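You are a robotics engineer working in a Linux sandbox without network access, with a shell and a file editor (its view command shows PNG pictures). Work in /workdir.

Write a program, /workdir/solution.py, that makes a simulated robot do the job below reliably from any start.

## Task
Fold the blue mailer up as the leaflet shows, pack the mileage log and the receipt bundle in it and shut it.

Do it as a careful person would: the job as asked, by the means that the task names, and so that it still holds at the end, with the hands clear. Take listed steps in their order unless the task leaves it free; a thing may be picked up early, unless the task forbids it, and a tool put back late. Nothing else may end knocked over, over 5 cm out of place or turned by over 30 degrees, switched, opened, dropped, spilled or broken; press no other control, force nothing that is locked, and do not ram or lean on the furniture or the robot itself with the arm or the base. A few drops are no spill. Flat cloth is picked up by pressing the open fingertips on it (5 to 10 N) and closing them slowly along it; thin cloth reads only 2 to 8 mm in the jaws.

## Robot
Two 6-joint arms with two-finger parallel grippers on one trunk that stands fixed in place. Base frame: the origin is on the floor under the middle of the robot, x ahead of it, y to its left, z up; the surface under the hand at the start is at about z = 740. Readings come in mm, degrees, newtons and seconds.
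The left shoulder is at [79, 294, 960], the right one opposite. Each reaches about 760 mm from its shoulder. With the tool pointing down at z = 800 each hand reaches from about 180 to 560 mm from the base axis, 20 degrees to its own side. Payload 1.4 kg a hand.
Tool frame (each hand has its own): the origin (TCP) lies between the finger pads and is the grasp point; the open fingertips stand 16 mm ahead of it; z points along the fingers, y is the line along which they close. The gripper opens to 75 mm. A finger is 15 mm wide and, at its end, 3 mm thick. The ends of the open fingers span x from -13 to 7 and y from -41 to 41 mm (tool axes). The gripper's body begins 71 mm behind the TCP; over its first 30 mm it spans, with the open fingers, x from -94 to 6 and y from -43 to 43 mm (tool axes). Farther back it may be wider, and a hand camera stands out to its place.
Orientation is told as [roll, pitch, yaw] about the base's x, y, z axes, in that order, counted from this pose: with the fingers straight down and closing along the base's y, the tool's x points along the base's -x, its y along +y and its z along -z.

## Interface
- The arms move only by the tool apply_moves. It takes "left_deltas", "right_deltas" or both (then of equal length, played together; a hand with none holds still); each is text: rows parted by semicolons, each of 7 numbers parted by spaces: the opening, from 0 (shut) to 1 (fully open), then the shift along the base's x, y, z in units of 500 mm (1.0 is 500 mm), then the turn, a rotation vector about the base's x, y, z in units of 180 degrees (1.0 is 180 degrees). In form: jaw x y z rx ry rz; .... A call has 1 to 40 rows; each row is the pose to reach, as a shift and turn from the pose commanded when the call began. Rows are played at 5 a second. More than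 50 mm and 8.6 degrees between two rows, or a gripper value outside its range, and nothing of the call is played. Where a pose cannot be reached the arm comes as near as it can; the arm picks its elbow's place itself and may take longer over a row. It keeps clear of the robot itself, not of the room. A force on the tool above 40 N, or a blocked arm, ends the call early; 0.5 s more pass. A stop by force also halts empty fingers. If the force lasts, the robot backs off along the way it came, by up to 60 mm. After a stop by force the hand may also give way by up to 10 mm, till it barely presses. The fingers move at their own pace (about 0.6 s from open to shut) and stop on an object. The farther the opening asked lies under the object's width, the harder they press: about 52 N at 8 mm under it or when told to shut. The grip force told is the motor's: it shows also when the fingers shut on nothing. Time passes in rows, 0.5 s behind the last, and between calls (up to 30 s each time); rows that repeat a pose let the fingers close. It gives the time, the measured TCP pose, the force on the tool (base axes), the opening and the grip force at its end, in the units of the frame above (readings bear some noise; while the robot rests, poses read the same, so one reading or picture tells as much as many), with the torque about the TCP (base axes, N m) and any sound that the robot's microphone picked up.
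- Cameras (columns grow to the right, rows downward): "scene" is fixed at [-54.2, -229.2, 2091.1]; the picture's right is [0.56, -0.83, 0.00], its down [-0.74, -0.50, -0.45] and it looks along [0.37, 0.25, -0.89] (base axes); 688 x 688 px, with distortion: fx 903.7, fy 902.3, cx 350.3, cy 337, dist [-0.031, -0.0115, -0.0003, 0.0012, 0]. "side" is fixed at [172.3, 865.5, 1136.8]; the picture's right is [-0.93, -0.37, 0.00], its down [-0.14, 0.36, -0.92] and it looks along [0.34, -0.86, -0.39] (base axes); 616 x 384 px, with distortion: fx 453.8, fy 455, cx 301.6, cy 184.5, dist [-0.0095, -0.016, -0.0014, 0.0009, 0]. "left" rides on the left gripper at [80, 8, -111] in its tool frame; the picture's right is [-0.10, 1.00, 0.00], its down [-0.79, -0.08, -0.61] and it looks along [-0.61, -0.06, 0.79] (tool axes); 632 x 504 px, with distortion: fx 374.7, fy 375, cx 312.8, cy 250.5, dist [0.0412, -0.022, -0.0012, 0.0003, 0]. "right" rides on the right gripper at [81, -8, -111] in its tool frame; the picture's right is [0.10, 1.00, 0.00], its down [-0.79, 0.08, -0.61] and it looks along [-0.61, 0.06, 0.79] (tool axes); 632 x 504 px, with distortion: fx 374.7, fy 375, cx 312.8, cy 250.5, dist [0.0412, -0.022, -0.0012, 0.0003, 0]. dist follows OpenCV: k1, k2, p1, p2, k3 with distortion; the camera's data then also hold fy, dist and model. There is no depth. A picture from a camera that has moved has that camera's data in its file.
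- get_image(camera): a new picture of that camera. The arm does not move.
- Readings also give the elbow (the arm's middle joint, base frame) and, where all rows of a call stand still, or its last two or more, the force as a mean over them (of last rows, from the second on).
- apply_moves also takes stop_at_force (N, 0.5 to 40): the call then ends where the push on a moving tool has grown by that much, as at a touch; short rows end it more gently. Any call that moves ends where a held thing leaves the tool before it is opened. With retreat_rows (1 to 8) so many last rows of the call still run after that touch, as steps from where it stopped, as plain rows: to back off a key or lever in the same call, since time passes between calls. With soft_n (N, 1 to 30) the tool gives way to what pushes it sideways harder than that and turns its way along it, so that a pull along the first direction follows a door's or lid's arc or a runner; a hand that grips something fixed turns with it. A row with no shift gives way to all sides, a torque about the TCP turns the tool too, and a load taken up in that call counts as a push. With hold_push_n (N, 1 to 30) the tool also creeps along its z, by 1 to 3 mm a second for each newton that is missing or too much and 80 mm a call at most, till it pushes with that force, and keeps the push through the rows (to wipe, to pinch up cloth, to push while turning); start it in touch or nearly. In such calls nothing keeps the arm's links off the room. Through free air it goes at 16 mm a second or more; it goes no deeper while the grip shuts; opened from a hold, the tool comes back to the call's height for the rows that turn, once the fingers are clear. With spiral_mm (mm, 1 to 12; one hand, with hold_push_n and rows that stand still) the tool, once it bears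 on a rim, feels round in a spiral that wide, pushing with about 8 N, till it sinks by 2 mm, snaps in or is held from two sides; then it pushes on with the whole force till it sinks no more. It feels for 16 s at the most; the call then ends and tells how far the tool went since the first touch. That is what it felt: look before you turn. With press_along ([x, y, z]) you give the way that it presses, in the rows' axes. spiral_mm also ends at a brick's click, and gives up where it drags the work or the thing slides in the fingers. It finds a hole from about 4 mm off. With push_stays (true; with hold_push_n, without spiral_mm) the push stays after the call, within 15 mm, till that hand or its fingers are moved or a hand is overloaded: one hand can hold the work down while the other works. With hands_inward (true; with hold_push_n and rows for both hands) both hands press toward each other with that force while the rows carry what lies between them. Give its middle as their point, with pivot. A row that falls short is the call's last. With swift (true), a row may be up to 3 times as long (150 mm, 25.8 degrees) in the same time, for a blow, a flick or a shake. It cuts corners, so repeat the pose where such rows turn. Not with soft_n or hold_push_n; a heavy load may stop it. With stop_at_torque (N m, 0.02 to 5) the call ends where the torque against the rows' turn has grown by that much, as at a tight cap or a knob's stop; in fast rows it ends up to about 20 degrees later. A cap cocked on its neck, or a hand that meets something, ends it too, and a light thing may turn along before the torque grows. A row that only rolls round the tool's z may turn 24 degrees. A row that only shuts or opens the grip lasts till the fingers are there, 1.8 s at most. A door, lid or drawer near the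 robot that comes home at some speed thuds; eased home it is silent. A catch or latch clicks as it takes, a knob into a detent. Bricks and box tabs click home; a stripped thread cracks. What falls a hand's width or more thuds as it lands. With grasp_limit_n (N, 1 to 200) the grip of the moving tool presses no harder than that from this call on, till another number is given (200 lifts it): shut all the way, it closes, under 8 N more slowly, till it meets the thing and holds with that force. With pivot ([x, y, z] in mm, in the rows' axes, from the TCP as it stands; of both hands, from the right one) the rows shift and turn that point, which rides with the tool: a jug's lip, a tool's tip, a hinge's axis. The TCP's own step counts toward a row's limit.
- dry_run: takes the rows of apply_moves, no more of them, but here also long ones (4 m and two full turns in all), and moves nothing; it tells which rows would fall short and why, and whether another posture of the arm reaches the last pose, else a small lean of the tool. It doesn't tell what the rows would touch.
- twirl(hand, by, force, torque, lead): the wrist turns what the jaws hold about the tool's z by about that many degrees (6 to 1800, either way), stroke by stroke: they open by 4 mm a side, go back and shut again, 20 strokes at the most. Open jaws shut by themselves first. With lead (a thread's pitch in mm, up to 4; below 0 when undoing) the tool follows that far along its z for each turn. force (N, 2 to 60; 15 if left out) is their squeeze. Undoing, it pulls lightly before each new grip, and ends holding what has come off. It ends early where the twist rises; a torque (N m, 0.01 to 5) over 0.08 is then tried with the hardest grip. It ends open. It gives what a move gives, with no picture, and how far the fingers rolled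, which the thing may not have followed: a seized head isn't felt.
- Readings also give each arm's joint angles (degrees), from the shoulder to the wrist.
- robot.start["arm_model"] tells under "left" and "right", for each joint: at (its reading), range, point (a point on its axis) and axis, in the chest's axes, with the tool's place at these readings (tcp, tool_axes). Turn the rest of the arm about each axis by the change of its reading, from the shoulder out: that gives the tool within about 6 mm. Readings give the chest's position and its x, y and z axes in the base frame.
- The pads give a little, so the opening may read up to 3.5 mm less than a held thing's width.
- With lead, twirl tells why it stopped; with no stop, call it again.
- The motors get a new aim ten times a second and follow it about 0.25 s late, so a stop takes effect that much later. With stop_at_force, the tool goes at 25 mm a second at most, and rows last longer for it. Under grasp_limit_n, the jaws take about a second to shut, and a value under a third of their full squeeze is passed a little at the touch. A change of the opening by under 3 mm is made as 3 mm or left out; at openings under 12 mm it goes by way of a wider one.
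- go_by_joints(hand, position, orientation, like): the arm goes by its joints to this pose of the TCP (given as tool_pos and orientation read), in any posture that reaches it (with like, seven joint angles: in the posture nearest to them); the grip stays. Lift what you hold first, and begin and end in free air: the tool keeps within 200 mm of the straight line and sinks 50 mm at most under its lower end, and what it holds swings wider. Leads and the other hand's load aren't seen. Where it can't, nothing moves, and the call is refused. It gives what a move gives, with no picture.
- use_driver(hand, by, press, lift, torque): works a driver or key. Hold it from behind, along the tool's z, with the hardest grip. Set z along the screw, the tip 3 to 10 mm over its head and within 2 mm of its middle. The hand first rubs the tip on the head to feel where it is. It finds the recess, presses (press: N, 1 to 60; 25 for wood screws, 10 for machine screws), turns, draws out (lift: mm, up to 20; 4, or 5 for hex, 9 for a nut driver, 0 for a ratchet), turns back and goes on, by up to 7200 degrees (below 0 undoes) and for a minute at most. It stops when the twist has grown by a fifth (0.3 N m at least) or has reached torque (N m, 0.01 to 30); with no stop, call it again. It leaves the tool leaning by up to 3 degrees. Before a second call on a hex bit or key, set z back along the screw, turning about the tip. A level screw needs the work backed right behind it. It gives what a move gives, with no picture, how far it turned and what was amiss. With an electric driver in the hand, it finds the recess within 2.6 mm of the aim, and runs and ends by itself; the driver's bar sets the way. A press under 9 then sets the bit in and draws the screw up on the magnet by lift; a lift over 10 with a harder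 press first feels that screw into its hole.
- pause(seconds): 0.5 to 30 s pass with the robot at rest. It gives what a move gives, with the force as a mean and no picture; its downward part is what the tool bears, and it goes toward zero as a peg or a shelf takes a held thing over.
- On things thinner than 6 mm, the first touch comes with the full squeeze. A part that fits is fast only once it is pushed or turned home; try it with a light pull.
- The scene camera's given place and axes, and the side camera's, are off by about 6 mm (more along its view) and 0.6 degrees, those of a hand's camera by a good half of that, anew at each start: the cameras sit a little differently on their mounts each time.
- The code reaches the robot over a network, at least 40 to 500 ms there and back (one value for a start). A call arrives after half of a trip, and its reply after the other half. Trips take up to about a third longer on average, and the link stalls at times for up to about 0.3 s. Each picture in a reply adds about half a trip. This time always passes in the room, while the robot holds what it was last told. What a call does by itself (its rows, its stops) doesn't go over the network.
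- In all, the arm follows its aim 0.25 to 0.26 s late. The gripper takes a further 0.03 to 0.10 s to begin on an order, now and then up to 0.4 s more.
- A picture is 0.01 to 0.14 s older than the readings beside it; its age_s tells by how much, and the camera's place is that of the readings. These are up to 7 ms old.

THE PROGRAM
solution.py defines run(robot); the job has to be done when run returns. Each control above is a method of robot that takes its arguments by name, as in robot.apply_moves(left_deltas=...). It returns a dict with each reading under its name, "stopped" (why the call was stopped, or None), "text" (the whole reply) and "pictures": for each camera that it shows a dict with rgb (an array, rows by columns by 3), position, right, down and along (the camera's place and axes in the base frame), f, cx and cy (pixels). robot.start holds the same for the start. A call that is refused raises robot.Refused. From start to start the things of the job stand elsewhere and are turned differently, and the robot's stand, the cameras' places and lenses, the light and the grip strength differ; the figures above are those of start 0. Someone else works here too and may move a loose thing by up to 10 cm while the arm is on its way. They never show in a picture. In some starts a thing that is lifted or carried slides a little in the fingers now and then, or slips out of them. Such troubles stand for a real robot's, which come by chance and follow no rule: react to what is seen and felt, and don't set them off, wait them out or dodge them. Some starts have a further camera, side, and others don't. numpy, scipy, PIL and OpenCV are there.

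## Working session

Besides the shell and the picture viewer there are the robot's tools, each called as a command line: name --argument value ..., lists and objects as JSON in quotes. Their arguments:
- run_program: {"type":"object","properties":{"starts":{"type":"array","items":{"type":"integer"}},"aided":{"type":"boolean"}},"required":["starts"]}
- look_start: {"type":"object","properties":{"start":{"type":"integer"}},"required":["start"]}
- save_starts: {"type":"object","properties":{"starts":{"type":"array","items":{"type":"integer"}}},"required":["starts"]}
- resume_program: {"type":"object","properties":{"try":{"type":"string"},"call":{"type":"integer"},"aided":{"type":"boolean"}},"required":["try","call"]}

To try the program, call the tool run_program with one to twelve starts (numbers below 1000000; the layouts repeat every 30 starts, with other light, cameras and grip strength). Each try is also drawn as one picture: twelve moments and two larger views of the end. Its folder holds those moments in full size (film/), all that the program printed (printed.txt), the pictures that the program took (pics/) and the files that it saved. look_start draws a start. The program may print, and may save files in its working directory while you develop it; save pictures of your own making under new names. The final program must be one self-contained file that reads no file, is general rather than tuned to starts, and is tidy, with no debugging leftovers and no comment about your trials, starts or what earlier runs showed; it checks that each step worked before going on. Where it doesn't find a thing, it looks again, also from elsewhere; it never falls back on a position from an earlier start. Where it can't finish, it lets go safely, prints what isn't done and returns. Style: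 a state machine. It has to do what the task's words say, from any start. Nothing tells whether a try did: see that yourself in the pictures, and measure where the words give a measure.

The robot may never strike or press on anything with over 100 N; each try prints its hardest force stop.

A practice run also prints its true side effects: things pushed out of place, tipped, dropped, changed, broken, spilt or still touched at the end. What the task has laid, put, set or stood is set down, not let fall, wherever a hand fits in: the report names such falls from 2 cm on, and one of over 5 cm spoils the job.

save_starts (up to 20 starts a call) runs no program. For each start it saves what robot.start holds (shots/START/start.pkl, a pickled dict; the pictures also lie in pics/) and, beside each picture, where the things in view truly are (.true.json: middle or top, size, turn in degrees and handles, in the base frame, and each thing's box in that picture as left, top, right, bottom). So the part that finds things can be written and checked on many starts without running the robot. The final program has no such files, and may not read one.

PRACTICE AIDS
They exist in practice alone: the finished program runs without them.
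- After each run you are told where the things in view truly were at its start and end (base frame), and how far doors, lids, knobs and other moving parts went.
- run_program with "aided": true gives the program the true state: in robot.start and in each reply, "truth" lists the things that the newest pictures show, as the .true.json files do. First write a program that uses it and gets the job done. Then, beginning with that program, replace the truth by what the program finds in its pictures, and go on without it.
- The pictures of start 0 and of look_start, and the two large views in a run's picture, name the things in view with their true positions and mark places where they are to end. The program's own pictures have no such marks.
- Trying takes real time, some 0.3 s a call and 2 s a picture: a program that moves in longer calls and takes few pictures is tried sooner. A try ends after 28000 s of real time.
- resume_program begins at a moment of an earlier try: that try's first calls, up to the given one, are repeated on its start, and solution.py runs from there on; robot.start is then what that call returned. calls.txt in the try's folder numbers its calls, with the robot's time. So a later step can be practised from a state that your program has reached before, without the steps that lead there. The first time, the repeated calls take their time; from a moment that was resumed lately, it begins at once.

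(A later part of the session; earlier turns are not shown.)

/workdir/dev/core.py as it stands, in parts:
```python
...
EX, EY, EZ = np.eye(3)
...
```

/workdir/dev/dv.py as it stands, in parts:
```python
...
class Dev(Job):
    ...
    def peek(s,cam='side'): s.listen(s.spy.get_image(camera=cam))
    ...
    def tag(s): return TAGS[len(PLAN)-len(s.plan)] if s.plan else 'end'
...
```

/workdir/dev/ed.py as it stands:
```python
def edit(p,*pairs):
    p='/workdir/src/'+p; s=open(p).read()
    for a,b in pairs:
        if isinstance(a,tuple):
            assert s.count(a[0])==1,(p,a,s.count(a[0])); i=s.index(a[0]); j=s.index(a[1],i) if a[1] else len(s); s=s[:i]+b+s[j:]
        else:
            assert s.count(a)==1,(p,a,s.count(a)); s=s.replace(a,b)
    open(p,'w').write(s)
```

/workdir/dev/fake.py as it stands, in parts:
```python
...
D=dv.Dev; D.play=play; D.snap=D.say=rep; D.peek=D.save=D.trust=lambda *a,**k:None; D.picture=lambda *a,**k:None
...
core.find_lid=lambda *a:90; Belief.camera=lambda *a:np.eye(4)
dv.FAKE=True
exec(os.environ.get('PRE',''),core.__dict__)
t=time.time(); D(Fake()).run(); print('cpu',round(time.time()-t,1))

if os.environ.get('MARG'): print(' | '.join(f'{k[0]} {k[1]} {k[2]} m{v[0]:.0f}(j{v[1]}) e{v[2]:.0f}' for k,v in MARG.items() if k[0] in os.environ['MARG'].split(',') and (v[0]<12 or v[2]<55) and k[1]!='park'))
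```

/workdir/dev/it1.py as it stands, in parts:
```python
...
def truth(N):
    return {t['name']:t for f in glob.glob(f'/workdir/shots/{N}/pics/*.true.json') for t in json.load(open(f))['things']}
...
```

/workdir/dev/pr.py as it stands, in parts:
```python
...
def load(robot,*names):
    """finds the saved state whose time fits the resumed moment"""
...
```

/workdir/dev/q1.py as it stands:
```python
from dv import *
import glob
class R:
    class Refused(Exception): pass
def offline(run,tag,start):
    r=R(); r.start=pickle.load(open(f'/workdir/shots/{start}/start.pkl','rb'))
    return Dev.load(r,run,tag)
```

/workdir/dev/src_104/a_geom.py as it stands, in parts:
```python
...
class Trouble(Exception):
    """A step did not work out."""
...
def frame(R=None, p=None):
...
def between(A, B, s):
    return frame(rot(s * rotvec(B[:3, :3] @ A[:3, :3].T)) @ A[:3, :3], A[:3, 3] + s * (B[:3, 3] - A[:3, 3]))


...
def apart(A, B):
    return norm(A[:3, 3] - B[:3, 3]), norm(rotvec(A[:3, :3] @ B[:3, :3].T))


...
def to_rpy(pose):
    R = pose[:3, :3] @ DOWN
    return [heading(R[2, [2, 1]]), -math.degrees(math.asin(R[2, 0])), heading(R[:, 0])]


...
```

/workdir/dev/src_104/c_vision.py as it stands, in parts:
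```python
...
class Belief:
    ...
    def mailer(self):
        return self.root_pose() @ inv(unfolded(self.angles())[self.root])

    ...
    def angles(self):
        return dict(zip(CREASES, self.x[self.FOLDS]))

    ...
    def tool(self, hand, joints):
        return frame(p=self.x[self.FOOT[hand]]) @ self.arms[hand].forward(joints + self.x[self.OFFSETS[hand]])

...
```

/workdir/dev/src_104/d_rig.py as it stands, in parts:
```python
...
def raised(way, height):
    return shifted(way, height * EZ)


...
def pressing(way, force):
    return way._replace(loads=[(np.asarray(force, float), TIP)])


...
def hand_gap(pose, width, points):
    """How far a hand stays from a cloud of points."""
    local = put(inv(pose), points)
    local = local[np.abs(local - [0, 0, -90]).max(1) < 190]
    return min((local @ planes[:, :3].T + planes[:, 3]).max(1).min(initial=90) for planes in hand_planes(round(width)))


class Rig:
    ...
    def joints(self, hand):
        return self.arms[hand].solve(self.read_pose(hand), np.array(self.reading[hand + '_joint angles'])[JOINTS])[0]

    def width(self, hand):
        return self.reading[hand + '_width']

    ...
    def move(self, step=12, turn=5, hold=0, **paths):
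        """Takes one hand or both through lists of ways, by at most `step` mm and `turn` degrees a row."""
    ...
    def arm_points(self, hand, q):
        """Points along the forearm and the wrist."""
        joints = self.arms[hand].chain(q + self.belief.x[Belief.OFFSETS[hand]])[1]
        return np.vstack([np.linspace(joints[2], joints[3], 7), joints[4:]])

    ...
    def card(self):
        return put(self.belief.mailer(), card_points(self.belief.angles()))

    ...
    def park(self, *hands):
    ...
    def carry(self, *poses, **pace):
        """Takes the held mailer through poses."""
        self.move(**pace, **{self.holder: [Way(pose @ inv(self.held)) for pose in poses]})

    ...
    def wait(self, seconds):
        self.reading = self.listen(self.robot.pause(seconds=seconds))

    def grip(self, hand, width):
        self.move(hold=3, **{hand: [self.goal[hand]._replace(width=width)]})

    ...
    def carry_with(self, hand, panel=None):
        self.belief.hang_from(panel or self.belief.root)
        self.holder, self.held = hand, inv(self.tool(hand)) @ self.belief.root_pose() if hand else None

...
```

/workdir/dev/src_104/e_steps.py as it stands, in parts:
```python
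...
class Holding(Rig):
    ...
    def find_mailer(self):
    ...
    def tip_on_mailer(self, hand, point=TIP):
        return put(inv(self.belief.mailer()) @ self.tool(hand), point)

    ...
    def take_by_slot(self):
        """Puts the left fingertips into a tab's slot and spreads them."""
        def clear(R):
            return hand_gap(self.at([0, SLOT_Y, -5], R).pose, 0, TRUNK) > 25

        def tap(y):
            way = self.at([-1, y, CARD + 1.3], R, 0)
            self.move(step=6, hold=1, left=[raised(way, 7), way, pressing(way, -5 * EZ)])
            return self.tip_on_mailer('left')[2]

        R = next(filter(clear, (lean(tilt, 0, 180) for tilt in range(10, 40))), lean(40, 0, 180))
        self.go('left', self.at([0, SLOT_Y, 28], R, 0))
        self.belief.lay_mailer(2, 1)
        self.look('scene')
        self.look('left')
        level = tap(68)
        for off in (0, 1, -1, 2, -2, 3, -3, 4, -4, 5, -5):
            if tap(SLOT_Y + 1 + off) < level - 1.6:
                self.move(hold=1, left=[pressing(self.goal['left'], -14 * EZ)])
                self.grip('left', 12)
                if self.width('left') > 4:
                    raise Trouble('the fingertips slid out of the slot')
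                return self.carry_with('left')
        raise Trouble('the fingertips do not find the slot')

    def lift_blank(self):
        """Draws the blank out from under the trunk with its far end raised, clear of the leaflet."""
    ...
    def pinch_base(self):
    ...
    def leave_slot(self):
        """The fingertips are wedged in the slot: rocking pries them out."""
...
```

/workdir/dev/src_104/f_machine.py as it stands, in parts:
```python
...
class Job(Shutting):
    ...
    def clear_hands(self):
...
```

```bash
cd /workdir; for s in 15 6 5 9; do grep -v '^CP' runs/104_start$s/log.txt | head -12 | grep -v '^Trouble' | cut -c1-200 | head -$([ $s = 9 ] && echo 3 || echo 10); echo; done; cd dev; python3 - <<'E'
from q1 import *
for run,tag,n in(('104_start15','trouble33',15),('104_start6','trouble36',6)):
    g=offline(run,tag,n); print(g.reading['left_joint angles'],g.told['left'].joints,g.reading['left_width'],g.reading['left_ft_force'],g.tip_on_mailer('left'),g.belief.x[:9])
E
```

```text
  look 9 scene 214/214 at [288.7 135.4 741.5] -21 tilt 0  | TRUE box [291, 132, 741] -21 tilt 0  
  look 10 left 91/91 at [289.8 134.6 741.5] -21 tilt 0  | TRUE box [291, 132, 741] -21 tilt 0  
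   >> 61.0 ["left hand out of reach, approached as far as the arm can: row 1 (row 1: the arm can't take that pose from this posture; short by 0.0 mm and 3.0 degree"]
!! bw take_hold take_hold>hold_base>take_by_slot call 29 snap 11
[TROUBLE] t=62 box [291, 131, 742] -20 tilt 0 
  look 16 scene 218/218 at [289.7 133.9 741.5] -20 tilt 0  | TRUE box [291, 131, 741] -20 tilt 0  
  look 17 left 91/91 at [289.7 133.9 741.5] -20 tilt 0  | TRUE box [291, 131, 741] -20 tilt 0  
   >> 94.2 ["left hand out of reach, approached as far as the arm can: row 1 (row 1: the arm can't take that pose from this posture; short by 0.0 mm and 4.0 degree"]
  look 18 left 49/55 at [363.1 131.8 948.1] 55 tilt 9  | TRUE box [365, 129, 949] 55 tilt 9  
   >> 114.5 ['heard: thud']

  look 9 scene 260/260 at [278.9 177.7 741.5] 7 tilt 0  | TRUE box [276, 177, 741] 7 tilt 0  
  look 10 left 80/80 at [280.1 176.7 741.5] 7 tilt 0  | TRUE box [276, 177, 741] 7 tilt 0  
   >> 57.9 ["left hand out of reach, approached as far as the arm can: row 1 (row 1: the arm can't take that pose from this posture; short by 0.0 mm and 4.0 degree"]
!! bw take_hold take_hold>hold_base>take_by_slot call 32 snap 11
[TROUBLE] t=59 box [275, 176, 742] 7 tilt 0 
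  look 16 scene 260/260 at [278.8 178.2 741.5] 7 tilt 0  | TRUE box [275, 178, 742] 7 tilt 0  
  look 17 left 82/82 at [278.8 178.2 741.5] 7 tilt 0  | TRUE box [275, 178, 742] 7 tilt 0  
  look 18 left 38/47 at [365.6 132.  947.2] 55 tilt 6  | TRUE box [361, 134, 946] 55 tilt 6  
  look 19 scene 268/272 at [ 390.8   24.1 1151. ] 88 tilt 62  | TRUE box [388, 25, 1153] 93 tilt 63  
  look 20 left 56/68 at [ 396.4   22.4 1159.2] 88 tilt 62  | TRUE box [388, 24, 1154] 93 tilt 63  

  look 9 scene 221/229 at [296.9 152.8 741.5] 35 tilt 0  | TRUE box [296, 148, 741] 34 tilt 0  
  look 10 left 91/91 at [298.1 152.2 741.5] 35 tilt 0  | TRUE box [296, 148, 741] 34 tilt 0  
  look 11 left 43/49 at [365.6 133.3 943.5] 55 tilt 6  | TRUE box [365, 128, 942] 54 tilt 6  
!! bw take_hold take_hold>hold_base>pinch_base>pinch call 35 snap 12
[TROUBLE] t=84 box [351, 155, 742] 49 tilt 0 rwt=1 riw=1
  look 17 scene 245/252 at [351.9 159.9 741.5] 50 tilt 0  | TRUE box [350, 156, 742] 49 tilt 0  
  look 18 left 78/78 at [351.9 159.9 741.5] 50 tilt 0  | TRUE box [350, 156, 742] 49 tilt 0  
  look 19 left 38/55 at [365.4 133.9 948.7] 55 tilt 5  | TRUE box [366, 129, 948] 54 tilt 5  
  look 20 scene 0/0 at [ 395.2   24.5 1150.3] 86 tilt 63  | TRUE box [388, 22, 1148] 94 tilt 63 rwt=1 riw=1 
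  look 21 left 38/41 at [ 394.9   24.3 1151. ] 87 tilt 63  | TRUE box [388, 22, 1148] 94 tilt 63  

  look 9 scene 234/236 at [325.3 231.7 741.5] -24 tilt 0  | TRUE box [334, 235, 741] -24 tilt 0  
  look 10 left -/- at [323.5 222.7 741.5] -22 tilt 0  | TRUE box [334, 235, 741] -24 tilt 0  
!! bw take_hold take_hold>hold_base>take_by_slot>look>look call 24 snap 11

[19.6, 39.8, 0.0, 107.8, 44.2, 88.8, -1.3] [ 19.5  42.6 109.   36.   89.3  -1.5] 11.9 [-1.0, 0.5, 0.8] [ 1.6 75.6  6.8] [ 0.4 -1.2  1.1 -2.   1.   0.6 -4.7  0.5 -0.2]
[6.8, 29.8, 0.0, 126.6, 34.7, 85.7, 11.9] [  6.6  32.4 127.1  27.5  87.6  11.5] 12.2 [0.8, 0.2, 1.1] [ 4.3 75.8  6. ] [ 1.1 -0.7  0.3 -2.5  1.6  2.7 -3.3  3.2  1.5]
```

```bash
cd /workdir; sed -n 26,36p runs/104_start5/calls.txt | tr '\n' ';'; echo; sed -n 44,57p runs/104_start15/calls.txt | tr '\n' ';'; echo;  sed -n 24,33p runs/104_start6/calls.txt | tr '\n' ';'; echo; python3 dev/sheet.py -r 104_start5 -s 11 15 -n 3 -w 450
```

```text
26 53.2 s apply_moves;27 54.6 s apply_moves;28 61.0 s apply_moves;29 64.0 s apply_moves;30 67.8 s apply_moves;31 68.0 s get_image;32 77.0 s apply_moves;33 78.6 s apply_moves;34 82.0 s apply_moves;35 83.8 s apply_moves;36 84.0 s get_image;
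44 80.5 s get_image;45 80.9 s get_image;46 83.7 s apply_moves;47 86.3 s apply_moves;48 87.7 s apply_moves;49 94.2 s apply_moves;50 95.7 s apply_moves;51 98.9 s apply_moves;52 105.3 s apply_moves;53 105.5 s get_image;54 114.5 s apply_moves;55 118.1 s apply_moves;56 120.3 s apply_moves;57 120.6 s get_image;
24 43.8 s get_image;25 46.1 s apply_moves;26 48.5 s apply_moves;27 50.6 s apply_moves;28 52.8 s apply_moves;29 55.0 s apply_moves;30 56.1 s apply_moves;31 57.9 s apply_moves;32 59.0 s apply_moves;33 59.1 s get_image;
/workdir/runs/104_start5
```

View /workdir/pics/v.png

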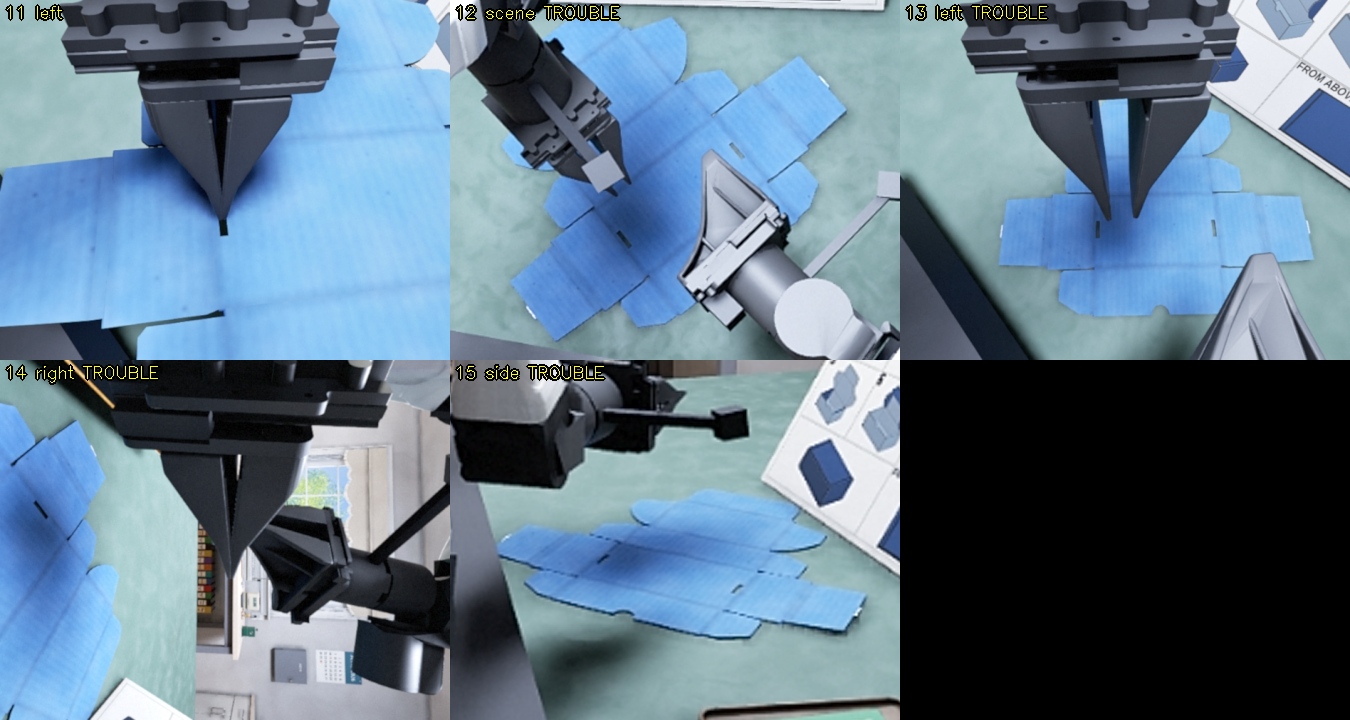

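```bash
cd /workdir/dev; grep -h '^CP search_bw ' ../runs/104_start{5,15,6}/log.txt; grep -h '^CP search_bw_' ../runs/104_start15/log.txt; cat > exp.py <<'E'
from pr import *
def run(robot):
    g=load(robot,'104_start5','104_start15')
    def go(hand,way):
        route=g.route(hand,way)
        if hand=='left': return g.move(step=40,turn=8,left=route)
        for i in range(0,len(route),3):
            g.move(step=40,turn=8,right=route[i:i+3]); g.peek('left')
            C=g.card(); q=g.joints('right')
            print(i,q.round(),g.tool('right')[:3,3],'gap hand %.0f arm %.0f'%(hand_gap(g.tool('right'),50,C),cdist(g.arm_points('right',q),C).min()),'w',g.width('left'),g.spy.angles())
    g.go=go
    g.take_by_slot(); print('w',g.width('left'),g.tip_on_mailer('left'),g.reading['left_gripper_force'])
    g.lift_blank(); print('w',g.width('left'))
    g.pinch_base(); print('w',g.width('left'))
E
```

```text
CP search_bw call 21 t 44.0
CP search_bw call 21 t 48.0
CP search_bw call 21 t 40.9
CP search_bw_42 call 42 t 77.0
CP search_bw_73 call 73 t 152.6
```

resume_program --try "104_start5" --call 21 --aided true

```text
start 5: the program ran to its end; ended at 100 s after 36 calls; force stops 0; side effects: records box is still touched; records box front is still touched; picture: runs/105_start5/film.png
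truly, at the start (base frame, mm): blue mailer middle [296.0, 148.0, 741.0], turned -56.0 degrees; mileage log middle [379.0, -169.0, 752.0], turned -4.0 degrees; blue mailer inside top [300.0, 150.0, 743.0], turned -56.0 degrees; receipt bundle middle [365.0, -268.0, 752.0], turned -13.0 degrees; blue mailer front wall middle [236.0, 107.0, 741.0], turned to 0.0 degrees (shut 90.0, open 0.0); blue mailer right outer wall middle [359.0, 57.0, 741.0], turned to -0.0 degrees (shut 90.0, open 0.0); blue mailer back wall middle [358.0, 190.0, 741.0], turned to -0.0 degrees (shut 90.0, open 0.0); blue mailer right front ear middle [293.0, 25.0, 741.0], turned to -0.0 degrees (shut 90.0, open 0.0); blue mailer right back ear middle [413.0, 107.0, 741.0], turned to 0.0 degrees (shut 90.0, open 0.0); blue mailer right wall top middle [377.0, 31.0, 741.0], turned to -0.0 degrees (shut 90.0, open 0.0); blue mailer left outer wall middle [234.0, 240.0, 741.0], turned to -0.0 degrees (shut 90.0, open 0.0); blue mailer right inner wall middle [394.0, 7.0, 741.0], turned to -0.0 degrees (shut 90.0, open 0.0); blue mailer left front ear middle [180.0, 190.0, 741.0], turned to -0.0 degrees (shut 90.0, open 0.0); blue mailer left back ear middle [300.0, 272.0, 741.0], turned to 0.0 degrees (shut 90.0, open 0.0); blue mailer lid middle [417.0, 231.0, 741.0], turned to -0.0 degrees (shut 90.0, open 0.0); blue mailer right lid wing middle [469.0, 155.0, 741.0], turned to 0.0 degrees (shut 90.0, open 0.0)
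truly, at the end (base frame, mm): blue mailer middle [366.0, 128.0, 946.0], turned -36.0 degrees; mileage log middle [379.0, -169.0, 752.0], turned -4.0 degrees; blue mailer inside top [368.0, 131.0, 947.0], turned -36.0 degrees; receipt bundle middle [365.0, -268.0, 752.0], turned -13.0 degrees; blue mailer front wall middle [323.0, 68.0, 953.0], turned to -0.1 degrees (shut 90.0, open 0.0); blue mailer left outer wall middle [276.0, 193.0, 947.0], turned to 0.0 degrees (shut 90.0, open 0.0); blue mailer left wall top middle [251.0, 211.0, 948.0], turned to -0.0 degrees (shut 90.0, open 0.0); blue mailer left back ear middle [327.0, 245.0, 939.0], turned to 0.0 degrees (shut 90.0, open 0.0); blue mailer left front ear middle [243.0, 128.0, 955.0], turned to 0.0 degrees (shut 90.0, open 0.0); blue mailer left inner wall middle [227.0, 229.0, 948.0], turned to -0.0 degrees (shut 90.0, open 0.0); blue mailer back wall middle [409.0, 187.0, 937.0], turned to -0.9 degrees (shut 90.0, open 0.0); blue mailer right front ear middle [404.0, 10.0, 952.0], turned to 0.0 degrees (shut 90.0, open 0.0); blue mailer right outer wall middle [455.0, 62.0, 944.0], turned to -0.2 degrees (shut 90.0, open 0.0); blue mailer left lid wing middle [377.0, 299.0, 930.0], turned to 0.0 degrees (shut 90.0, open 0.0); blue mailer right wall top middle [480.0, 44.0, 943.0], turned to -0.0 degrees (shut 90.0, open 0.0); blue mailer right back ear middle [489.0, 127.0, 936.0], turned to 0.0 degrees (shut 90.0, open 0.0)
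truly, parts that move: blue mailer front wall turns from 90 (shut) to 0 (open) degrees: 0 at the start, -0.1 to 0.1 on the way, -0.1 at the end; blue mailer right outer wall turns from 90 (shut) to 0 (open) degrees: -0 at the start, -0.2 to -0 on the way, -0.2 at the end; blue mailer back wall turns from 90 (shut) to 0 (open) degrees: -0 at the start, -0.9 to -0 on the way, -0.9 at the end; blue mailer right front ear turns from 90 (shut) to 0 (open) degrees: -0 at the start, -0 to -0 on the way, 0 at the end; blue mailer right back ear turns from 90 (shut) to 0 (open) degrees: 0 at the start, 0 to 0 on the way, 0 at the end; blue mailer right wall top turns from 90 (shut) to 0 (open) degrees: -0 at the start, -0 to -0 on the way, -0 at the end; blue mailer left outer wall turns from 90 (shut) to 0 (open) degrees: -0 at the start, -0 to -0 on the way, 0 at the end; blue mailer right inner wall turns from 90 (shut) to 0 (open) degrees: -0 at the start, -0 to -0 on the way, -0 at the end
```

```bash
cd /workdir; W=170 ./lg
```

```text
/workdir/runs/105_start5
loaded 104_start5 search_bw 0.7
  look 9 scene 222/229 at [296.9 152.8 741.5] 35 tilt 0  | TRUE box [296, 148, 741] 34 tilt 0  
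  look 10 left 91/91 at [298.1 152.2 741.5] 35 tilt 0  | TRUE box [296, 148, 741] 34 tilt 0  
w 0.0 [ 2.8 75.9  1.9] 0.0
w 0.0
  look 11 left 40/45 at [366.2 133.2 945.8] 55 tilt 6  | TRUE box [366, 129, 944] 55 tilt 6  
0 [-23.   4. 109.  62.  91. -10.] [ 302.5 -412.9  937.4] gap hand 90 arm 434 w 0.0 box [366, 129, 944] 55 tilt 6 
3 [-11.   2. 115.  48.  92. -22.] [ 352.1 -375.4  925.4] gap hand 90 arm 371 w 0.0 box [366, 129, 943] 55 tilt 6 
6 [  1.  -1. 122.  34.  93. -33.] [ 392.2 -319.5  924.7] gap hand 90 arm 307 w 0.0 box [366, 129, 943] 55 tilt 6 
9 [ 14.  -4. 128.  19.  94. -44.] [ 418.9 -248.7  933.1] gap hand 90 arm 245 w 0.0 box [366, 129, 943] 55 tilt 6 
12 [ 27.  -7. 134.   5.  96. -55.] [ 421.7 -169.5  952.8] gap hand 67 arm 198 w 0.0 box [366, 129, 942] 55 tilt 7 
15 [ 39.  -9. 140.  -9.  97. -67.] [399.3 -90.1 979.8] gap hand 64 arm 176 w 0.0 box [366, 129, 942] 55 tilt 7 
18 [ 52. -11. 145. -24.  98. -78.] [ 353.5  -21.2 1012.7] gap hand 29 arm 176 w 0.0 box [365, 127, 942] 53 tilt 7 
21 [ 64. -14. 151. -38.  99. -90.] [ 289.    24.4 1050.4] gap hand 67 arm 193 w 0.0 box [365, 127, 942] 53 tilt 8 
24 [ 64.  -4. 156. -53.  99. -90.] [ 290.5   30.  1010.8] gap hand 28 arm 169 w 0.0 box [365, 128, 942] 54 tilt 8 
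27 [ 64.   7. 160. -68.  99. -90.] [288.5  26.1 972.2] gap hand 17 arm 161 w 0.0 box [365, 128, 942] 54 tilt 8 
30 [ 64.  10. 161. -72.  99. -89.] [287.1  23.8 959.8] gap hand 24 arm 162 w 0.0 box [365, 128, 942] 54 tilt 8 
w 0.0
```

```bash
cd /workdir/dev; cat >> fake.py <<'E'
E
python3 - <<'E'
import re
s=open('fake.py').read()
s=s.replace("dv.FAKE=True","""dv.FAKE=True
if os.environ.get('ROUTES'):
    _go=D.go
    def go(s,h,way):
        t=time.time(); r=s.route(h,way); t=time.time()-t; C=s.card(); w=max(s.goal[h].width,r[-1].width) if r else 0
        P=[s.goal[h].pose]+[x.pose for x in r]; P=[between(a,b,k) for a,b in zip(P,P[1:]) for k in(0,.33,.67)]+P[-1:]
        G=np.array([hand_gap(p,w,C) for p in P]); T=np.r_[0,np.cumsum([apart(a,b)[0] for a,b in zip(P,P[1:])])]; mid=(T>60)&(T<T[-1]-60)
        if mid.any() and G[mid].min()<28 or t>.8: print('ROUTE',s.tag(),sys._getframe(1).f_code.co_name,h[0],'n',len(r),'ends %.0f %.0f mid %.0f cpu %.1f'%(G[0],G[-1],G[mid].min(initial=99),t))
        _go(s,h,way)
    D.go=go""")
open('fake.py','w').write(s)
E
ROUTES=1 python3 fake.py 5 | grep 'ROUTE\|cpu\|^shut'
```

```text
ROUTE bw pinch_base r n 30 ends 90 37 mid 28 cpu 0.1
ROUTE bw park l n 13 ends 28 88 mid 18 cpu 0.0
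ROUTE bw fold_back_wall l n 24 ends 90 39 mid 18 cpu 0.0
ROUTE fw fold_front_wall l n 14 ends 90 32 mid 24 cpu 0.0
ROUTE lears fold_ear l n 14 ends 90 0 mid 17 cpu 0.0
ROUTE rbw right_back_wall l n 15 ends 59 16 mid 21 cpu 0.0
ROUTE rears park r n 19 ends 17 90 mid 24 cpu 0.0
ROUTE rlock roll_strip r n 21 ends 41 18 mid 25 cpu 0.0
ROUTE log park r n 18 ends 11 90 mid 26 cpu 0.0
ROUTE log park r n 25 ends 14 90 mid 15 cpu 1.0
ROUTE bundle park r n 25 ends 15 90 mid 16 cpu 1.0
ROUTE tuck push_round r n 24 ends 46 19 mid 15 cpu 0.0
ROUTE lwing pinch_front r n 22 ends 90 13 mid 23 cpu 0.0
ROUTE shut park r n 21 ends 8 90 mid 23 cpu 0.1
shut t=759 gap 555
cpu 10.1
```

```bash
cd /workdir/dev; cat > exp.py <<'E'
from pr import *
def run(robot):
    g=load(robot,'104_start5','104_start15')
    def st(tag):
        g.peek('left'); m=g.spy.truth['blue mailer']; T=g.spy.truth
        print(tag,g.reading['t'],'w',g.width('left'),g.reading['left_gripper_force'],m['centre'],m['yaw'],m['tilt'],[T[n]['centre'][2] for n in('left outer wall','right outer wall','front wall','back wall')],g.reading['left_tool_pos'])
    g.take_by_slot(); print('w',g.width('left'),g.tip_on_mailer('left'),g.reading['left_gripper_force'])
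    g.lift_blank(); st('up')
    for i in range(12):
        g.wait(5); st(i)
        if g.width('left')>5: break
E
```

```text
(no output)
```

resume_program --try "104_start5" --call 21 --aided true

```text
start 5: the program ran to its end; ended at 120 s after 27 calls; force stops 0; side effects: records box left inner is still touched; picture: runs/106_start5/film.png
truly, at the start (base frame, mm): blue mailer middle [296.0, 148.0, 741.0], turned -56.0 degrees; mileage log middle [379.0, -169.0, 752.0], turned -4.0 degrees; blue mailer inside top [300.0, 150.0, 743.0], turned -56.0 degrees; receipt bundle middle [365.0, -268.0, 752.0], turned -13.0 degrees; blue mailer front wall middle [236.0, 107.0, 741.0], turned to 0.0 degrees (shut 90.0, open 0.0); blue mailer right outer wall middle [359.0, 57.0, 741.0], turned to -0.0 degrees (shut 90.0, open 0.0); blue mailer back wall middle [358.0, 190.0, 741.0], turned to -0.0 degrees (shut 90.0, open 0.0); blue mailer right front ear middle [293.0, 25.0, 741.0], turned to -0.0 degrees (shut 90.0, open 0.0); blue mailer right back ear middle [413.0, 107.0, 741.0], turned to 0.0 degrees (shut 90.0, open 0.0); blue mailer right wall top middle [377.0, 31.0, 741.0], turned to -0.0 degrees (shut 90.0, open 0.0); blue mailer left outer wall middle [234.0, 240.0, 741.0], turned to -0.0 degrees (shut 90.0, open 0.0); blue mailer right inner wall middle [394.0, 7.0, 741.0], turned to -0.0 degrees (shut 90.0, open 0.0); blue mailer left front ear middle [180.0, 190.0, 741.0], turned to -0.0 degrees (shut 90.0, open 0.0); blue mailer left back ear middle [300.0, 272.0, 741.0], turned to 0.0 degrees (shut 90.0, open 0.0); blue mailer lid middle [417.0, 231.0, 741.0], turned to -0.0 degrees (shut 90.0, open 0.0); blue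 mailer right lid wing middle [469.0, 155.0, 741.0], turned to 0.0 degrees (shut 90.0, open 0.0)
truly, at the end (base frame, mm): blue mailer middle [328.0, 159.0, 795.0], turned -37.0 degrees; mileage log middle [379.0, -169.0, 752.0], turned -4.0 degrees; blue mailer inside top [331.0, 162.0, 796.0], turned -37.0 degrees; receipt bundle middle [365.0, -268.0, 752.0], turned -13.0 degrees; blue mailer left outer wall middle [243.0, 223.0, 825.0], turned to 2.1 degrees (shut 90.0, open 0.0); blue mailer left front ear middle [211.0, 157.0, 832.0], turned to 0.0 degrees (shut 90.0, open 0.0); blue mailer left wall top middle [219.0, 240.0, 834.0], turned to 1.6 degrees (shut 90.0, open 0.0); blue mailer front wall middle [288.0, 99.0, 806.0], turned to -0.0 degrees (shut 90.0, open 0.0); blue mailer left inner wall middle [197.0, 258.0, 845.0], turned to 1.6 degrees (shut 90.0, open 0.0); blue mailer left back ear middle [291.0, 276.0, 810.0], turned to 0.0 degrees (shut 90.0, open 0.0); blue mailer back wall middle [370.0, 219.0, 784.0], turned to 0.7 degrees (shut 90.0, open 0.0); blue mailer left lid wing middle [339.0, 331.0, 798.0], turned to 0.0 degrees (shut 90.0, open 0.0); blue mailer right front ear middle [366.0, 42.0, 780.0], turned to -0.0 degrees (shut 90.0, open 0.0); blue mailer lid middle [410.0, 278.0, 774.0], turned to 1.1 degrees (shut 90.0, open 0.0); blue mailer right outer wall middle [415.0, 95.0, 766.0], turned to 1.3 degrees (shut 90.0, open 0.0); blue mailer right back ear middle [446.0, 160.0, 758.0], turned to 0.3 degrees (shut 90.0, open 0.0)
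truly, parts that move: blue mailer front wall turns from 90 (shut) to 0 (open) degrees: 0 at the start, 0 to 0 on the way, -0 at the end; blue mailer right outer wall turns from 90 (shut) to 0 (open) degrees: -0 at the start, -0 to 1.3 on the way, 1.3 at the end; blue mailer back wall turns from 90 (shut) to 0 (open) degrees: -0 at the start, -0.1 to 0.7 on the way, 0.7 at the end; blue mailer right front ear turns from 90 (shut) to 0 (open) degrees: -0 at the start, -0 to -0 on the way, -0 at the end; blue mailer right back ear turns from 90 (shut) to 0 (open) degrees: 0 at the start, 0 to 0.3 on the way, 0.3 at the end; blue mailer right wall top turns from 90 (shut) to 0 (open) degrees: -0 at the start, -0 to -0 on the way, -0 at the end; blue mailer left outer wall turns from 90 (shut) to 0 (open) degrees: -0 at the start, -0 to 2.1 on the way, 2.1 at the end; blue mailer right inner wall turns from 90 (shut) to 0 (open) degrees: -0 at the start, -0 to -0 on the way, -0 at the end
```

```bash
cd /workdir; W=170 ./lg
```

```text
/workdir/runs/106_start5
loaded 104_start5 search_bw 0.7
  look 9 scene 222/229 at [296.9 152.8 741.5] 35 tilt 0  | TRUE box [296, 148, 741] 34 tilt 0  
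  look 10 left 91/91 at [298.1 152.2 741.5] 35 tilt 0  | TRUE box [296, 148, 741] 34 tilt 0  
w 0.0 [ 3.2 76.9  1.7] 0.0
up 70.0 w 0.0 0.1 [365.0, 130.0, 943.0] -36.0 6 [947.0, 940.0, 950.0, 936.0] [305.3, 180.0, 960.2]
0 76.2 w 0.0 0.0 [365.0, 130.0, 942.0] -35.0 6 [947.0, 937.0, 949.0, 935.0] [305.4, 179.9, 960.2]
1 82.3 w 0.0 0.1 [366.0, 131.0, 941.0] -35.0 7 [948.0, 934.0, 948.0, 934.0] [305.5, 179.8, 960.4]
2 88.5 w 0.0 0.0 [364.0, 129.0, 942.0] -37.0 8 [948.0, 935.0, 951.0, 933.0] [305.6, 179.7, 960.6]
3 94.6 w 0.0 0.0 [364.0, 129.0, 942.0] -37.0 8 [948.0, 936.0, 952.0, 932.0] [305.7, 179.7, 960.7]
4 100.7 w 0.0 0.1 [364.0, 128.0, 942.0] -37.0 9 [948.0, 936.0, 953.0, 931.0] [305.7, 179.7, 961.0]
5 106.9 w 0.0 0.0 [364.0, 128.0, 942.0] -37.0 10 [948.0, 936.0, 954.0, 931.0] [305.7, 179.7, 961.1]
6 113.0 w 0.0 0.0 [364.0, 128.0, 942.0] -37.0 10 [949.0, 936.0, 954.0, 930.0] [305.8, 179.6, 961.2]
   >> 119.2 ['heard: thud']
7 119.2 w 12.0 0.0 [328.0, 159.0, 795.0] -37.0 18 [825.0, 766.0, 806.0, 784.0] [305.9, 179.5, 961.4]
```

```bash
cd /workdir/dev; cat > exp.py <<'E'
from pr import *
def run(robot):
    g=load(robot,'104_start5','104_start15')
    home=g.belief.mailer()
    for spread in (12,4,12,4,6,3,12,4):
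        try:
            t0=g.reading['t']; grip=Dev.grip
            def gr(h,w):
                t=g.reading['t']; a=g.tip_on_mailer('left'); grip(g,h,w); print('   grip',w,'took %.1f'%(g.reading['t']-t),a,g.tip_on_mailer('left'),g.reading['left_ft_force'],g.told['left'].joints-g.joints('left'))
            g.grip=gr; g.take_by_slot(); del g.grip
            if spread!=12: g.grip('left',spread)
            t0=g.reading['t']; g.carry(frame(p=10*EZ)@g.belief.mailer(),frame(p=45*EZ)@home,step=12); o=[]
            for i in range(10):
                g.peek('left'); o.append(g.spy.truth['blue mailer']['tilt'])
                if g.width('left')>2.5: break
                g.wait(6)
            print('SPREAD',spread,'t %.0f'%(g.reading['t']-t0),o,g.width('left'))
            if g.width('left')<2.5:
                g.carry(frame(p=-2*EZ)@home); g.grip('left',0); g.leave_slot() if 0 else None
            g.carry_with(None); g.move(left=[raised(g.goal['left'],40)._replace(width=0)]); g.park('left')
        except Trouble as e:
            print('T',e); g.__dict__.pop('grip',0); g.clear_hands()
        g.find_mailer(); g.park('left')
E
```

```text
(no output)
```

resume_program --try "104_start15" --call 21 --aided true

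```text
start 15: the program ran to its end; ended at 277 s after 130 calls; force stops 1, the hardest at 40 N; side effects: none; picture: runs/107_start15/film.png
truly, at the start (base frame, mm): blue mailer middle [291.0, 132.0, 741.0], turned -111.0 degrees; mileage log middle [395.0, -170.0, 752.0], turned -111.0 degrees; blue mailer inside top [295.0, 131.0, 743.0], turned -111.0 degrees; receipt bundle middle [305.0, -128.0, 752.0], turned -120.0 degrees; blue mailer left back ear middle [395.0, 200.0, 741.0], turned to 0.0 degrees (shut 90.0, open 0.0); blue mailer left outer wall middle [331.0, 236.0, 741.0], turned to -0.0 degrees (shut 90.0, open 0.0); blue mailer left wall top middle [342.0, 265.0, 741.0], turned to -0.0 degrees (shut 90.0, open 0.0); blue mailer left inner wall middle [352.0, 293.0, 741.0], turned to -0.0 degrees (shut 90.0, open 0.0); blue mailer left lid wing middle [461.0, 166.0, 741.0], turned to 0.0 degrees (shut 90.0, open 0.0); blue mailer left front ear middle [259.0, 251.0, 741.0], turned to -0.0 degrees (shut 90.0, open 0.0); records tray middle [350.0, -149.0, 745.0], turned -115.0 degrees; blue mailer back wall middle [361.0, 106.0, 741.0], turned to -0.0 degrees (shut 90.0, open 0.0); blue mailer lid middle [428.0, 80.0, 741.0], turned to -0.0 degrees (shut 90.0, open 0.0); blue mailer front wall middle [222.0, 158.0, 741.0], turned to 0.0 degrees (shut 90.0, open 0.0); blue mailer right inner wall middle [231.0, -29.0, 741.0], turned to -0.0 degrees (shut 90.0, open 0.0); blue mailer right back ear middle [324.0, 13.0, 741.0], turned to 0.0 degrees (shut 90.0, open 0.0)
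truly, at the end (base frame, mm): blue mailer middle [295.0, 141.0, 742.0], turned -117.0 degrees; mileage log middle [395.0, -170.0, 752.0], turned -111.0 degrees; blue mailer inside top [299.0, 139.0, 743.0], turned -117.0 degrees; receipt bundle middle [305.0, -128.0, 752.0], turned -120.0 degrees; blue mailer left front ear middle [275.0, 262.0, 742.0], turned to 0.2 degrees (shut 90.0, open 0.0); blue mailer left inner wall middle [372.0, 294.0, 742.0], turned to -0.0 degrees (shut 90.0, open 0.0); blue mailer left wall top middle [359.0, 267.0, 742.0], turned to -0.0 degrees (shut 90.0, open 0.0); blue mailer left outer wall middle [345.0, 240.0, 742.0], turned to 0.1 degrees (shut 90.0, open 0.0); blue mailer front wall middle [229.0, 174.0, 742.0], turned to 0.4 degrees (shut 90.0, open 0.0); blue mailer left back ear middle [405.0, 197.0, 742.0], turned to 0.1 degrees (shut 90.0, open 0.0); records tray middle [350.0, -149.0, 745.0], turned -115.0 degrees; blue mailer back wall middle [361.0, 107.0, 742.0], turned to -0.4 degrees (shut 90.0, open 0.0); blue mailer left lid wing middle [467.0, 157.0, 742.0], turned to 0.1 degrees (shut 90.0, open 0.0); blue mailer right front ear middle [186.0, 84.0, 742.0], turned to 0.2 degrees (shut 90.0, open 0.0); blue mailer lid middle [426.0, 75.0, 742.0], turned to -0.2 degrees (shut 90.0, open 0.0); blue mailer right outer wall middle [245.0, 42.0, 742.0], turned to 0.8 degrees (shut 90.0, open 0.0)
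truly, parts that move: blue mailer left back ear turns from 90 (shut) to 0 (open) degrees: 0 at the start, 0 to 0.2 on the way, 0.1 at the end; blue mailer left outer wall turns from 90 (shut) to 0 (open) degrees: -0 at the start, -0 to 0.6 on the way, 0.1 at the end; blue mailer left wall top turns from 90 (shut) to 0 (open) degrees: -0 at the start, -0 to -0 on the way, -0 at the end; blue mailer left inner wall turns from 90 (shut) to 0 (open) degrees: -0 at the start, -0 to -0 on the way, -0 at the end; blue mailer left lid wing turns from 90 (shut) to 0 (open) degrees: 0 at the start, 0 to 0.1 on the way, 0.1 at the end; blue mailer left front ear turns from 90 (shut) to 0 (open) degrees: -0 at the start, -0 to 0.3 on the way, 0.2 at the end; blue mailer back wall turns from 90 (shut) to 0 (open) degrees: -0 at the start, -0.4 to 0.3 on the way, -0.4 at the end; blue mailer lid turns from 90 (shut) to 0 (open) degrees: -0 at the start, -0.2 to 0.2 on the way, -0.2 at the end
```

```bash
cd /workdir; W=190 ./lg | grep -v '  look'
```

```text
/workdir/runs/107_start15
loaded 104_start15 search_bw 0.6
   >> 61.0 ["left hand out of reach, approached as far as the arm can: row 1 (row 1: the arm can't take that pose from this posture; short by 0.0 mm and 3.0 degree"]
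   grip 12 took 3.3 [ 4.8 75.8  2.7] [ 3.9 75.3  6.2] [-0.8, -0.3, 0.9] [-0.2  3.   1.1 -7.5  0.5 -0.2]
T the fingertips slid out of the slot
   >> 87.1 ["left hand out of reach, approached as far as the arm can: row 1 (row 1: the arm can't take that pose from this posture; short by 0.0 mm and 4.0 degree"]
   grip 12 took 3.3 [ 3.3 76.1  1.9] [ 1.4 75.7  6. ] [0.5, -1.0, 1.1] [-0.2  2.6  1.3 -8.2  0.4 -0.3]
T the fingertips slid out of the slot
   >> 113.4 ["left hand out of reach, approached as far as the arm can: row 1 (row 1: the arm can't take that pose from this posture; short by 0.0 mm and 3.0 degree"]
   grip 12 took 3.5 [ 3.5 76.2  1.9] [ 2.4 76.   6.4] [0.5, 0.9, 1.3] [-0.1  2.7  1.3 -8.1  0.5 -0.1]
T the fingertips slid out of the slot
   >> 139.3 ["left hand out of reach, approached as far as the arm can: row 1 (row 1: the arm can't take that pose from this posture; short by 0.0 mm and 3.0 degree"]
   grip 12 took 3.3 [ 4.1 75.8  1.7] [ 3.7 75.7  5.8] [1.1, -0.2, 1.8] [-0.1  3.   0.9 -7.3  0.5 -0.1]
T the fingertips slid out of the slot
   >> 165.5 ["left hand out of reach, approached as far as the arm can: row 1 (row 1: the arm can't take that pose from this posture; short by 0.0 mm and 3.0 degree"]
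   grip 12 took 3.3 [ 4.5 76.9  2. ] [ 2.6 76.3  5.8] [0.7, 0.8, 2.1] [-0.1  2.7  1.2 -7.9  0.3 -0.1]
T the fingertips slid out of the slot
   >> 196.0 ["left hand out of reach, approached as far as the arm can: row 1 (row 1: the arm can't take that pose from this posture; short by 0.0 mm and 3.0 degree", 'stopped in row 2 (left
T a move was cut short: stopped in row 2 (left hand): the force on the tool passed its limit at 40 N (the readings are from after the stop); the commanded pose is now the measured one
   >> 221.6 ["left hand out of reach, approached as far as the arm can: row 1 (row 1: the arm can't take that pose from this posture; short by 0.0 mm and 4.0 degree"]
   grip 12 took 3.5 [ 1.5 75.9  1.5] [ 0.8 75.1  6.3] [0.3, -0.4, 0.9] [-0.2  2.9  0.8 -7.8  0.5 -0.2]
T the fingertips slid out of the slot
   >> 252.3 ["left hand out of reach, approached as far as the arm can: row 1 (row 1: the arm can't take that pose from this posture; short by 0.0 mm and 4.0 degree"]
   grip 12 took 7.8 [ 2.6 76.6  1.8] [-0.3 76.5  4.1] [0.7, -0.1, 2.2] [ 0.   2.5  0.8 -7.7  0.5 -0. ]
SPREAD 4 t 9 [2, 0] 4.1
```

```bash
cd /workdir/dev; cat > exp.py <<'E'
from pr import *
def run(robot):
    g=load(robot,'104_start5','104_start15')
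    def st(tag,t): print('   ',tag,'took %.1f'%(g.reading['t']-t),g.tip_on_mailer('left'),g.reading['left_ft_force'],g.told['left'].joints-g.joints('left'),g.width('left'))
    for mode in ('same','shift','steps','down'):
        try:
            def gr(h,w):
                t=g.reading['t']; st('pressed '+mode,t); print(g.told['left'].joints,to_rpy(g.told['left'].pose))
                way=g.goal['left']
                if mode=='same':
                    print(g.robot.dry_run(left_deltas='0.16 0 0 0 0 0 0')['text'][:300])
                    g.move(hold=2,left=[way]); st('held',t); g.move(hold=2,left=[way._replace(width=4)]); st('4',t)
                if mode=='shift': g.move(hold=3,left=[way._replace(width=12,pose=frame(p=-1*EZ)@way.pose)])
                if mode=='steps': g.move(hold=3,left=[way._replace(width=w,pose=frame(p=-w/12*EZ)@way.pose) for w in(4,8,12)])
                if mode=='down': g.move(hold=3,left=[way._replace(width=12,pose=frame(p=-3*EZ)@way.pose)])
                st('after',t); raise Trouble('x')
            g.grip=gr; g.take_by_slot()
        except Trouble as e:
            del g.grip; g.move(left=[g.goal['left']._replace(width=0,loads=())],hold=4); g.move(left=[raised(g.goal['left'],40)]); g.park('left')
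        g.find_mailer(); g.park('left')
E
```

```text
(no output)
```

resume_program --try "104_start15" --call 21 --aided true

```text
start 15: the program ran to its end; ended at 93 s after 27 calls; force stops 0; side effects: records box is still touched; picture: runs/108_start15/film.png
truly, at the start (base frame, mm): blue mailer middle [291.0, 132.0, 741.0], turned -111.0 degrees; mileage log middle [395.0, -170.0, 752.0], turned -111.0 degrees; blue mailer inside top [295.0, 131.0, 743.0], turned -111.0 degrees; receipt bundle middle [305.0, -128.0, 752.0], turned -120.0 degrees; blue mailer left back ear middle [395.0, 200.0, 741.0], turned to 0.0 degrees (shut 90.0, open 0.0); blue mailer left outer wall middle [331.0, 236.0, 741.0], turned to -0.0 degrees (shut 90.0, open 0.0); blue mailer left wall top middle [342.0, 265.0, 741.0], turned to -0.0 degrees (shut 90.0, open 0.0); blue mailer left inner wall middle [352.0, 293.0, 741.0], turned to -0.0 degrees (shut 90.0, open 0.0); blue mailer left lid wing middle [461.0, 166.0, 741.0], turned to 0.0 degrees (shut 90.0, open 0.0); blue mailer left front ear middle [259.0, 251.0, 741.0], turned to -0.0 degrees (shut 90.0, open 0.0); records tray middle [350.0, -149.0, 745.0], turned -115.0 degrees; blue mailer back wall middle [361.0, 106.0, 741.0], turned to -0.0 degrees (shut 90.0, open 0.0); blue mailer lid middle [428.0, 80.0, 741.0], turned to -0.0 degrees (shut 90.0, open 0.0); blue mailer front wall middle [222.0, 158.0, 741.0], turned to 0.0 degrees (shut 90.0, open 0.0); blue mailer right inner wall middle [231.0, -29.0, 741.0], turned to -0.0 degrees (shut 90.0, open 0.0); blue mailer right back ear middle [324.0, 13.0, 741.0], turned to 0.0 degrees (shut 90.0, open 0.0)
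truly, at the end (base frame, mm): blue mailer middle [306.0, 363.0, 930.0], turned -60.0 degrees; mileage log middle [395.0, -170.0, 752.0], turned -111.0 degrees; blue mailer inside top [309.0, 365.0, 932.0], turned -60.0 degrees; receipt bundle middle [305.0, -128.0, 752.0], turned -120.0 degrees; blue mailer left outer wall middle [251.0, 459.0, 931.0], turned to 0.0 degrees (shut 90.0, open 0.0); blue mailer left wall top middle [236.0, 486.0, 931.0], turned to -0.0 degrees (shut 90.0, open 0.0); blue mailer left back ear middle [319.0, 485.0, 942.0], turned to 0.0 degrees (shut 90.0, open 0.0); blue mailer left front ear middle [194.0, 414.0, 920.0], turned to 0.0 degrees (shut 90.0, open 0.0); blue mailer left inner wall middle [221.0, 512.0, 931.0], turned to -0.0 degrees (shut 90.0, open 0.0); blue mailer back wall middle [370.0, 399.0, 941.0], turned to 0.0 degrees (shut 90.0, open 0.0); blue mailer front wall middle [243.0, 327.0, 919.0], turned to 0.0 degrees (shut 90.0, open 0.0); blue mailer left lid wing middle [386.0, 514.0, 953.0], turned to 0.0 degrees (shut 90.0, open 0.0); blue mailer lid middle [432.0, 435.0, 952.0], turned to -0.0 degrees (shut 90.0, open 0.0); blue mailer right outer wall middle [361.0, 267.0, 929.0], turned to -0.0 degrees (shut 90.0, open 0.0); blue mailer right back ear middle [418.0, 312.0, 940.0], turned to 0.0 degrees (shut 90.0, open 0.0); blue mailer right front ear middle [294.0, 241.0, 918.0], turned to 0.0 degrees (shut 90.0, open 0.0)
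truly, parts that move: blue mailer left back ear turns from 90 (shut) to 0 (open) degrees: 0 at the start, 0 to 0 on the way, 0 at the end; blue mailer left outer wall turns from 90 (shut) to 0 (open) degrees: -0 at the start, -0 to -0 on the way, 0 at the end; blue mailer left wall top turns from 90 (shut) to 0 (open) degrees: -0 at the start, -0 to -0 on the way, -0 at the end; blue mailer left inner wall turns from 90 (shut) to 0 (open) degrees: -0 at the start, -0 to -0 on the way, -0 at the end; blue mailer left lid wing turns from 90 (shut) to 0 (open) degrees: 0 at the start, 0 to 0 on the way, 0 at the end; blue mailer left front ear turns from 90 (shut) to 0 (open) degrees: -0 at the start, -0 to -0 on the way, 0 at the end; blue mailer back wall turns from 90 (shut) to 0 (open) degrees: -0 at the start, -0 to 0.1 on the way, 0 at the end; blue mailer lid turns from 90 (shut) to 0 (open) degrees: -0 at the start, -0 to -0 on the way, -0 at the end
```

```bash
cd /workdir; W=190 ./lg | grep -v '  look'
```

```text
/workdir/runs/108_start15
loaded 104_start15 search_bw 0.6
    pressed same took 0.0 [ 3.2 76.3  2.2] [-0.2, -1.3, 13.9] [-0.1  2.4  0.9 -6.8  0.3 -0.2] 0.0
[ 19.5  42.6 109.   36.   89.3  -1.4] [-0.8932807883091349, 7.616906636364303, -20.952644338852423]
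every row is in reach
    held took 1.7 [ 3.2 76.3  2.2] [1.7, 0.0, 14.1] [-0.1  2.4  0.9 -6.8  0.3 -0.2] 0.0
   >> 62.6 ["left hand out of reach, approached as far as the arm can: row 1 (row 1: the arm can't take that pose from this posture; short by 0.0 mm and 4.0 degree"]
    4 took 4.8 [ 0.4 76.1  5.3] [-0.6, -0.6, 2.4] [-0.2  2.5  1.3 -8.2  0.2 -0.2] 0.0
    after took 4.8 [ 0.4 76.1  5.3] [-0.6, -0.6, 2.4] [-0.2  2.5  1.3 -8.2  0.2 -0.2] 0.0
    pressed shift took 0.0 [ 2.9 76.9  2. ] [-0.3, -0.2, 12.2] [-0.   2.4  0.8 -6.8  0.2  0. ] 0.0
[ 19.4  42.7 108.8  36.1  89.3  -1.9] [-0.9446748345579836, 7.627838156206227, -21.32304691955256]
    after took 1.6 [ 3.1 76.9  2.1] [-0.8, -0.2, 13.7] [-0.   2.5  0.9 -7.   0.2  0. ] 0.0
Traceback (most recent call last):
  File "solution.py", line 6, in run
    try: exp.run(robot)
         ~~~~~~~^^^^^^^
  File "/workdir/dev/exp.py", line 20, in run
    g.find_mailer(); g.park('left')
    ~~~~~~~~~~~~~^^
  File "/workdir/dev/core.py", line 1122, in find_mailer
    raise Trouble('the mailer is nowhere to be seen')
core.Trouble: the mailer is nowhere to be seen
```

```bash
cd /workdir/dev; python3 - <<'E'
from ed import edit
edit('e_steps.py',
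("""                self.move(hold=1, left=[pressing(self.goal['left'], -14 * EZ)])
                self.grip('left', 12)
""","""                # The push has to go on growing while the fingers spread, or the arm lets it off.
                self.move(hold=1, left=[pressing(self.goal['left'], -13 * EZ)])
                self.move(hold=4, left=[pressing(self.goal['left']._replace(width=12), -14 * EZ)])
"""))
E
python3 mk.py; cat > exp.py <<'E'
from pr import *
def run(robot):
    g=load(robot,'104_start5','104_start15','104_start6')
    def st(tag):
        g.peek('left'); m=g.spy.truth['blue mailer']; T=g.spy.truth
        print(tag,g.reading['t'],'w',g.width('left'),m['centre'],m['yaw'],m['tilt'],[T[n]['centre'][2] for n in('left outer wall','right outer wall','front wall','back wall')])
    g.take_by_slot(); print('w',g.width('left'),g.tip_on_mailer('left'),g.reading['left_ft_force'])
    g.lift_blank(); st('up')
    for i in range(4):
        g.wait(12); st(i)
    g.pinch_base(); st('pinched')
    mv=g.move
    def move(**k): mv(**k); st('mv'); print(g.reading['left_ft_force'])
    g.move=move; g.leave_slot()
E
```

```text
(no output)
```

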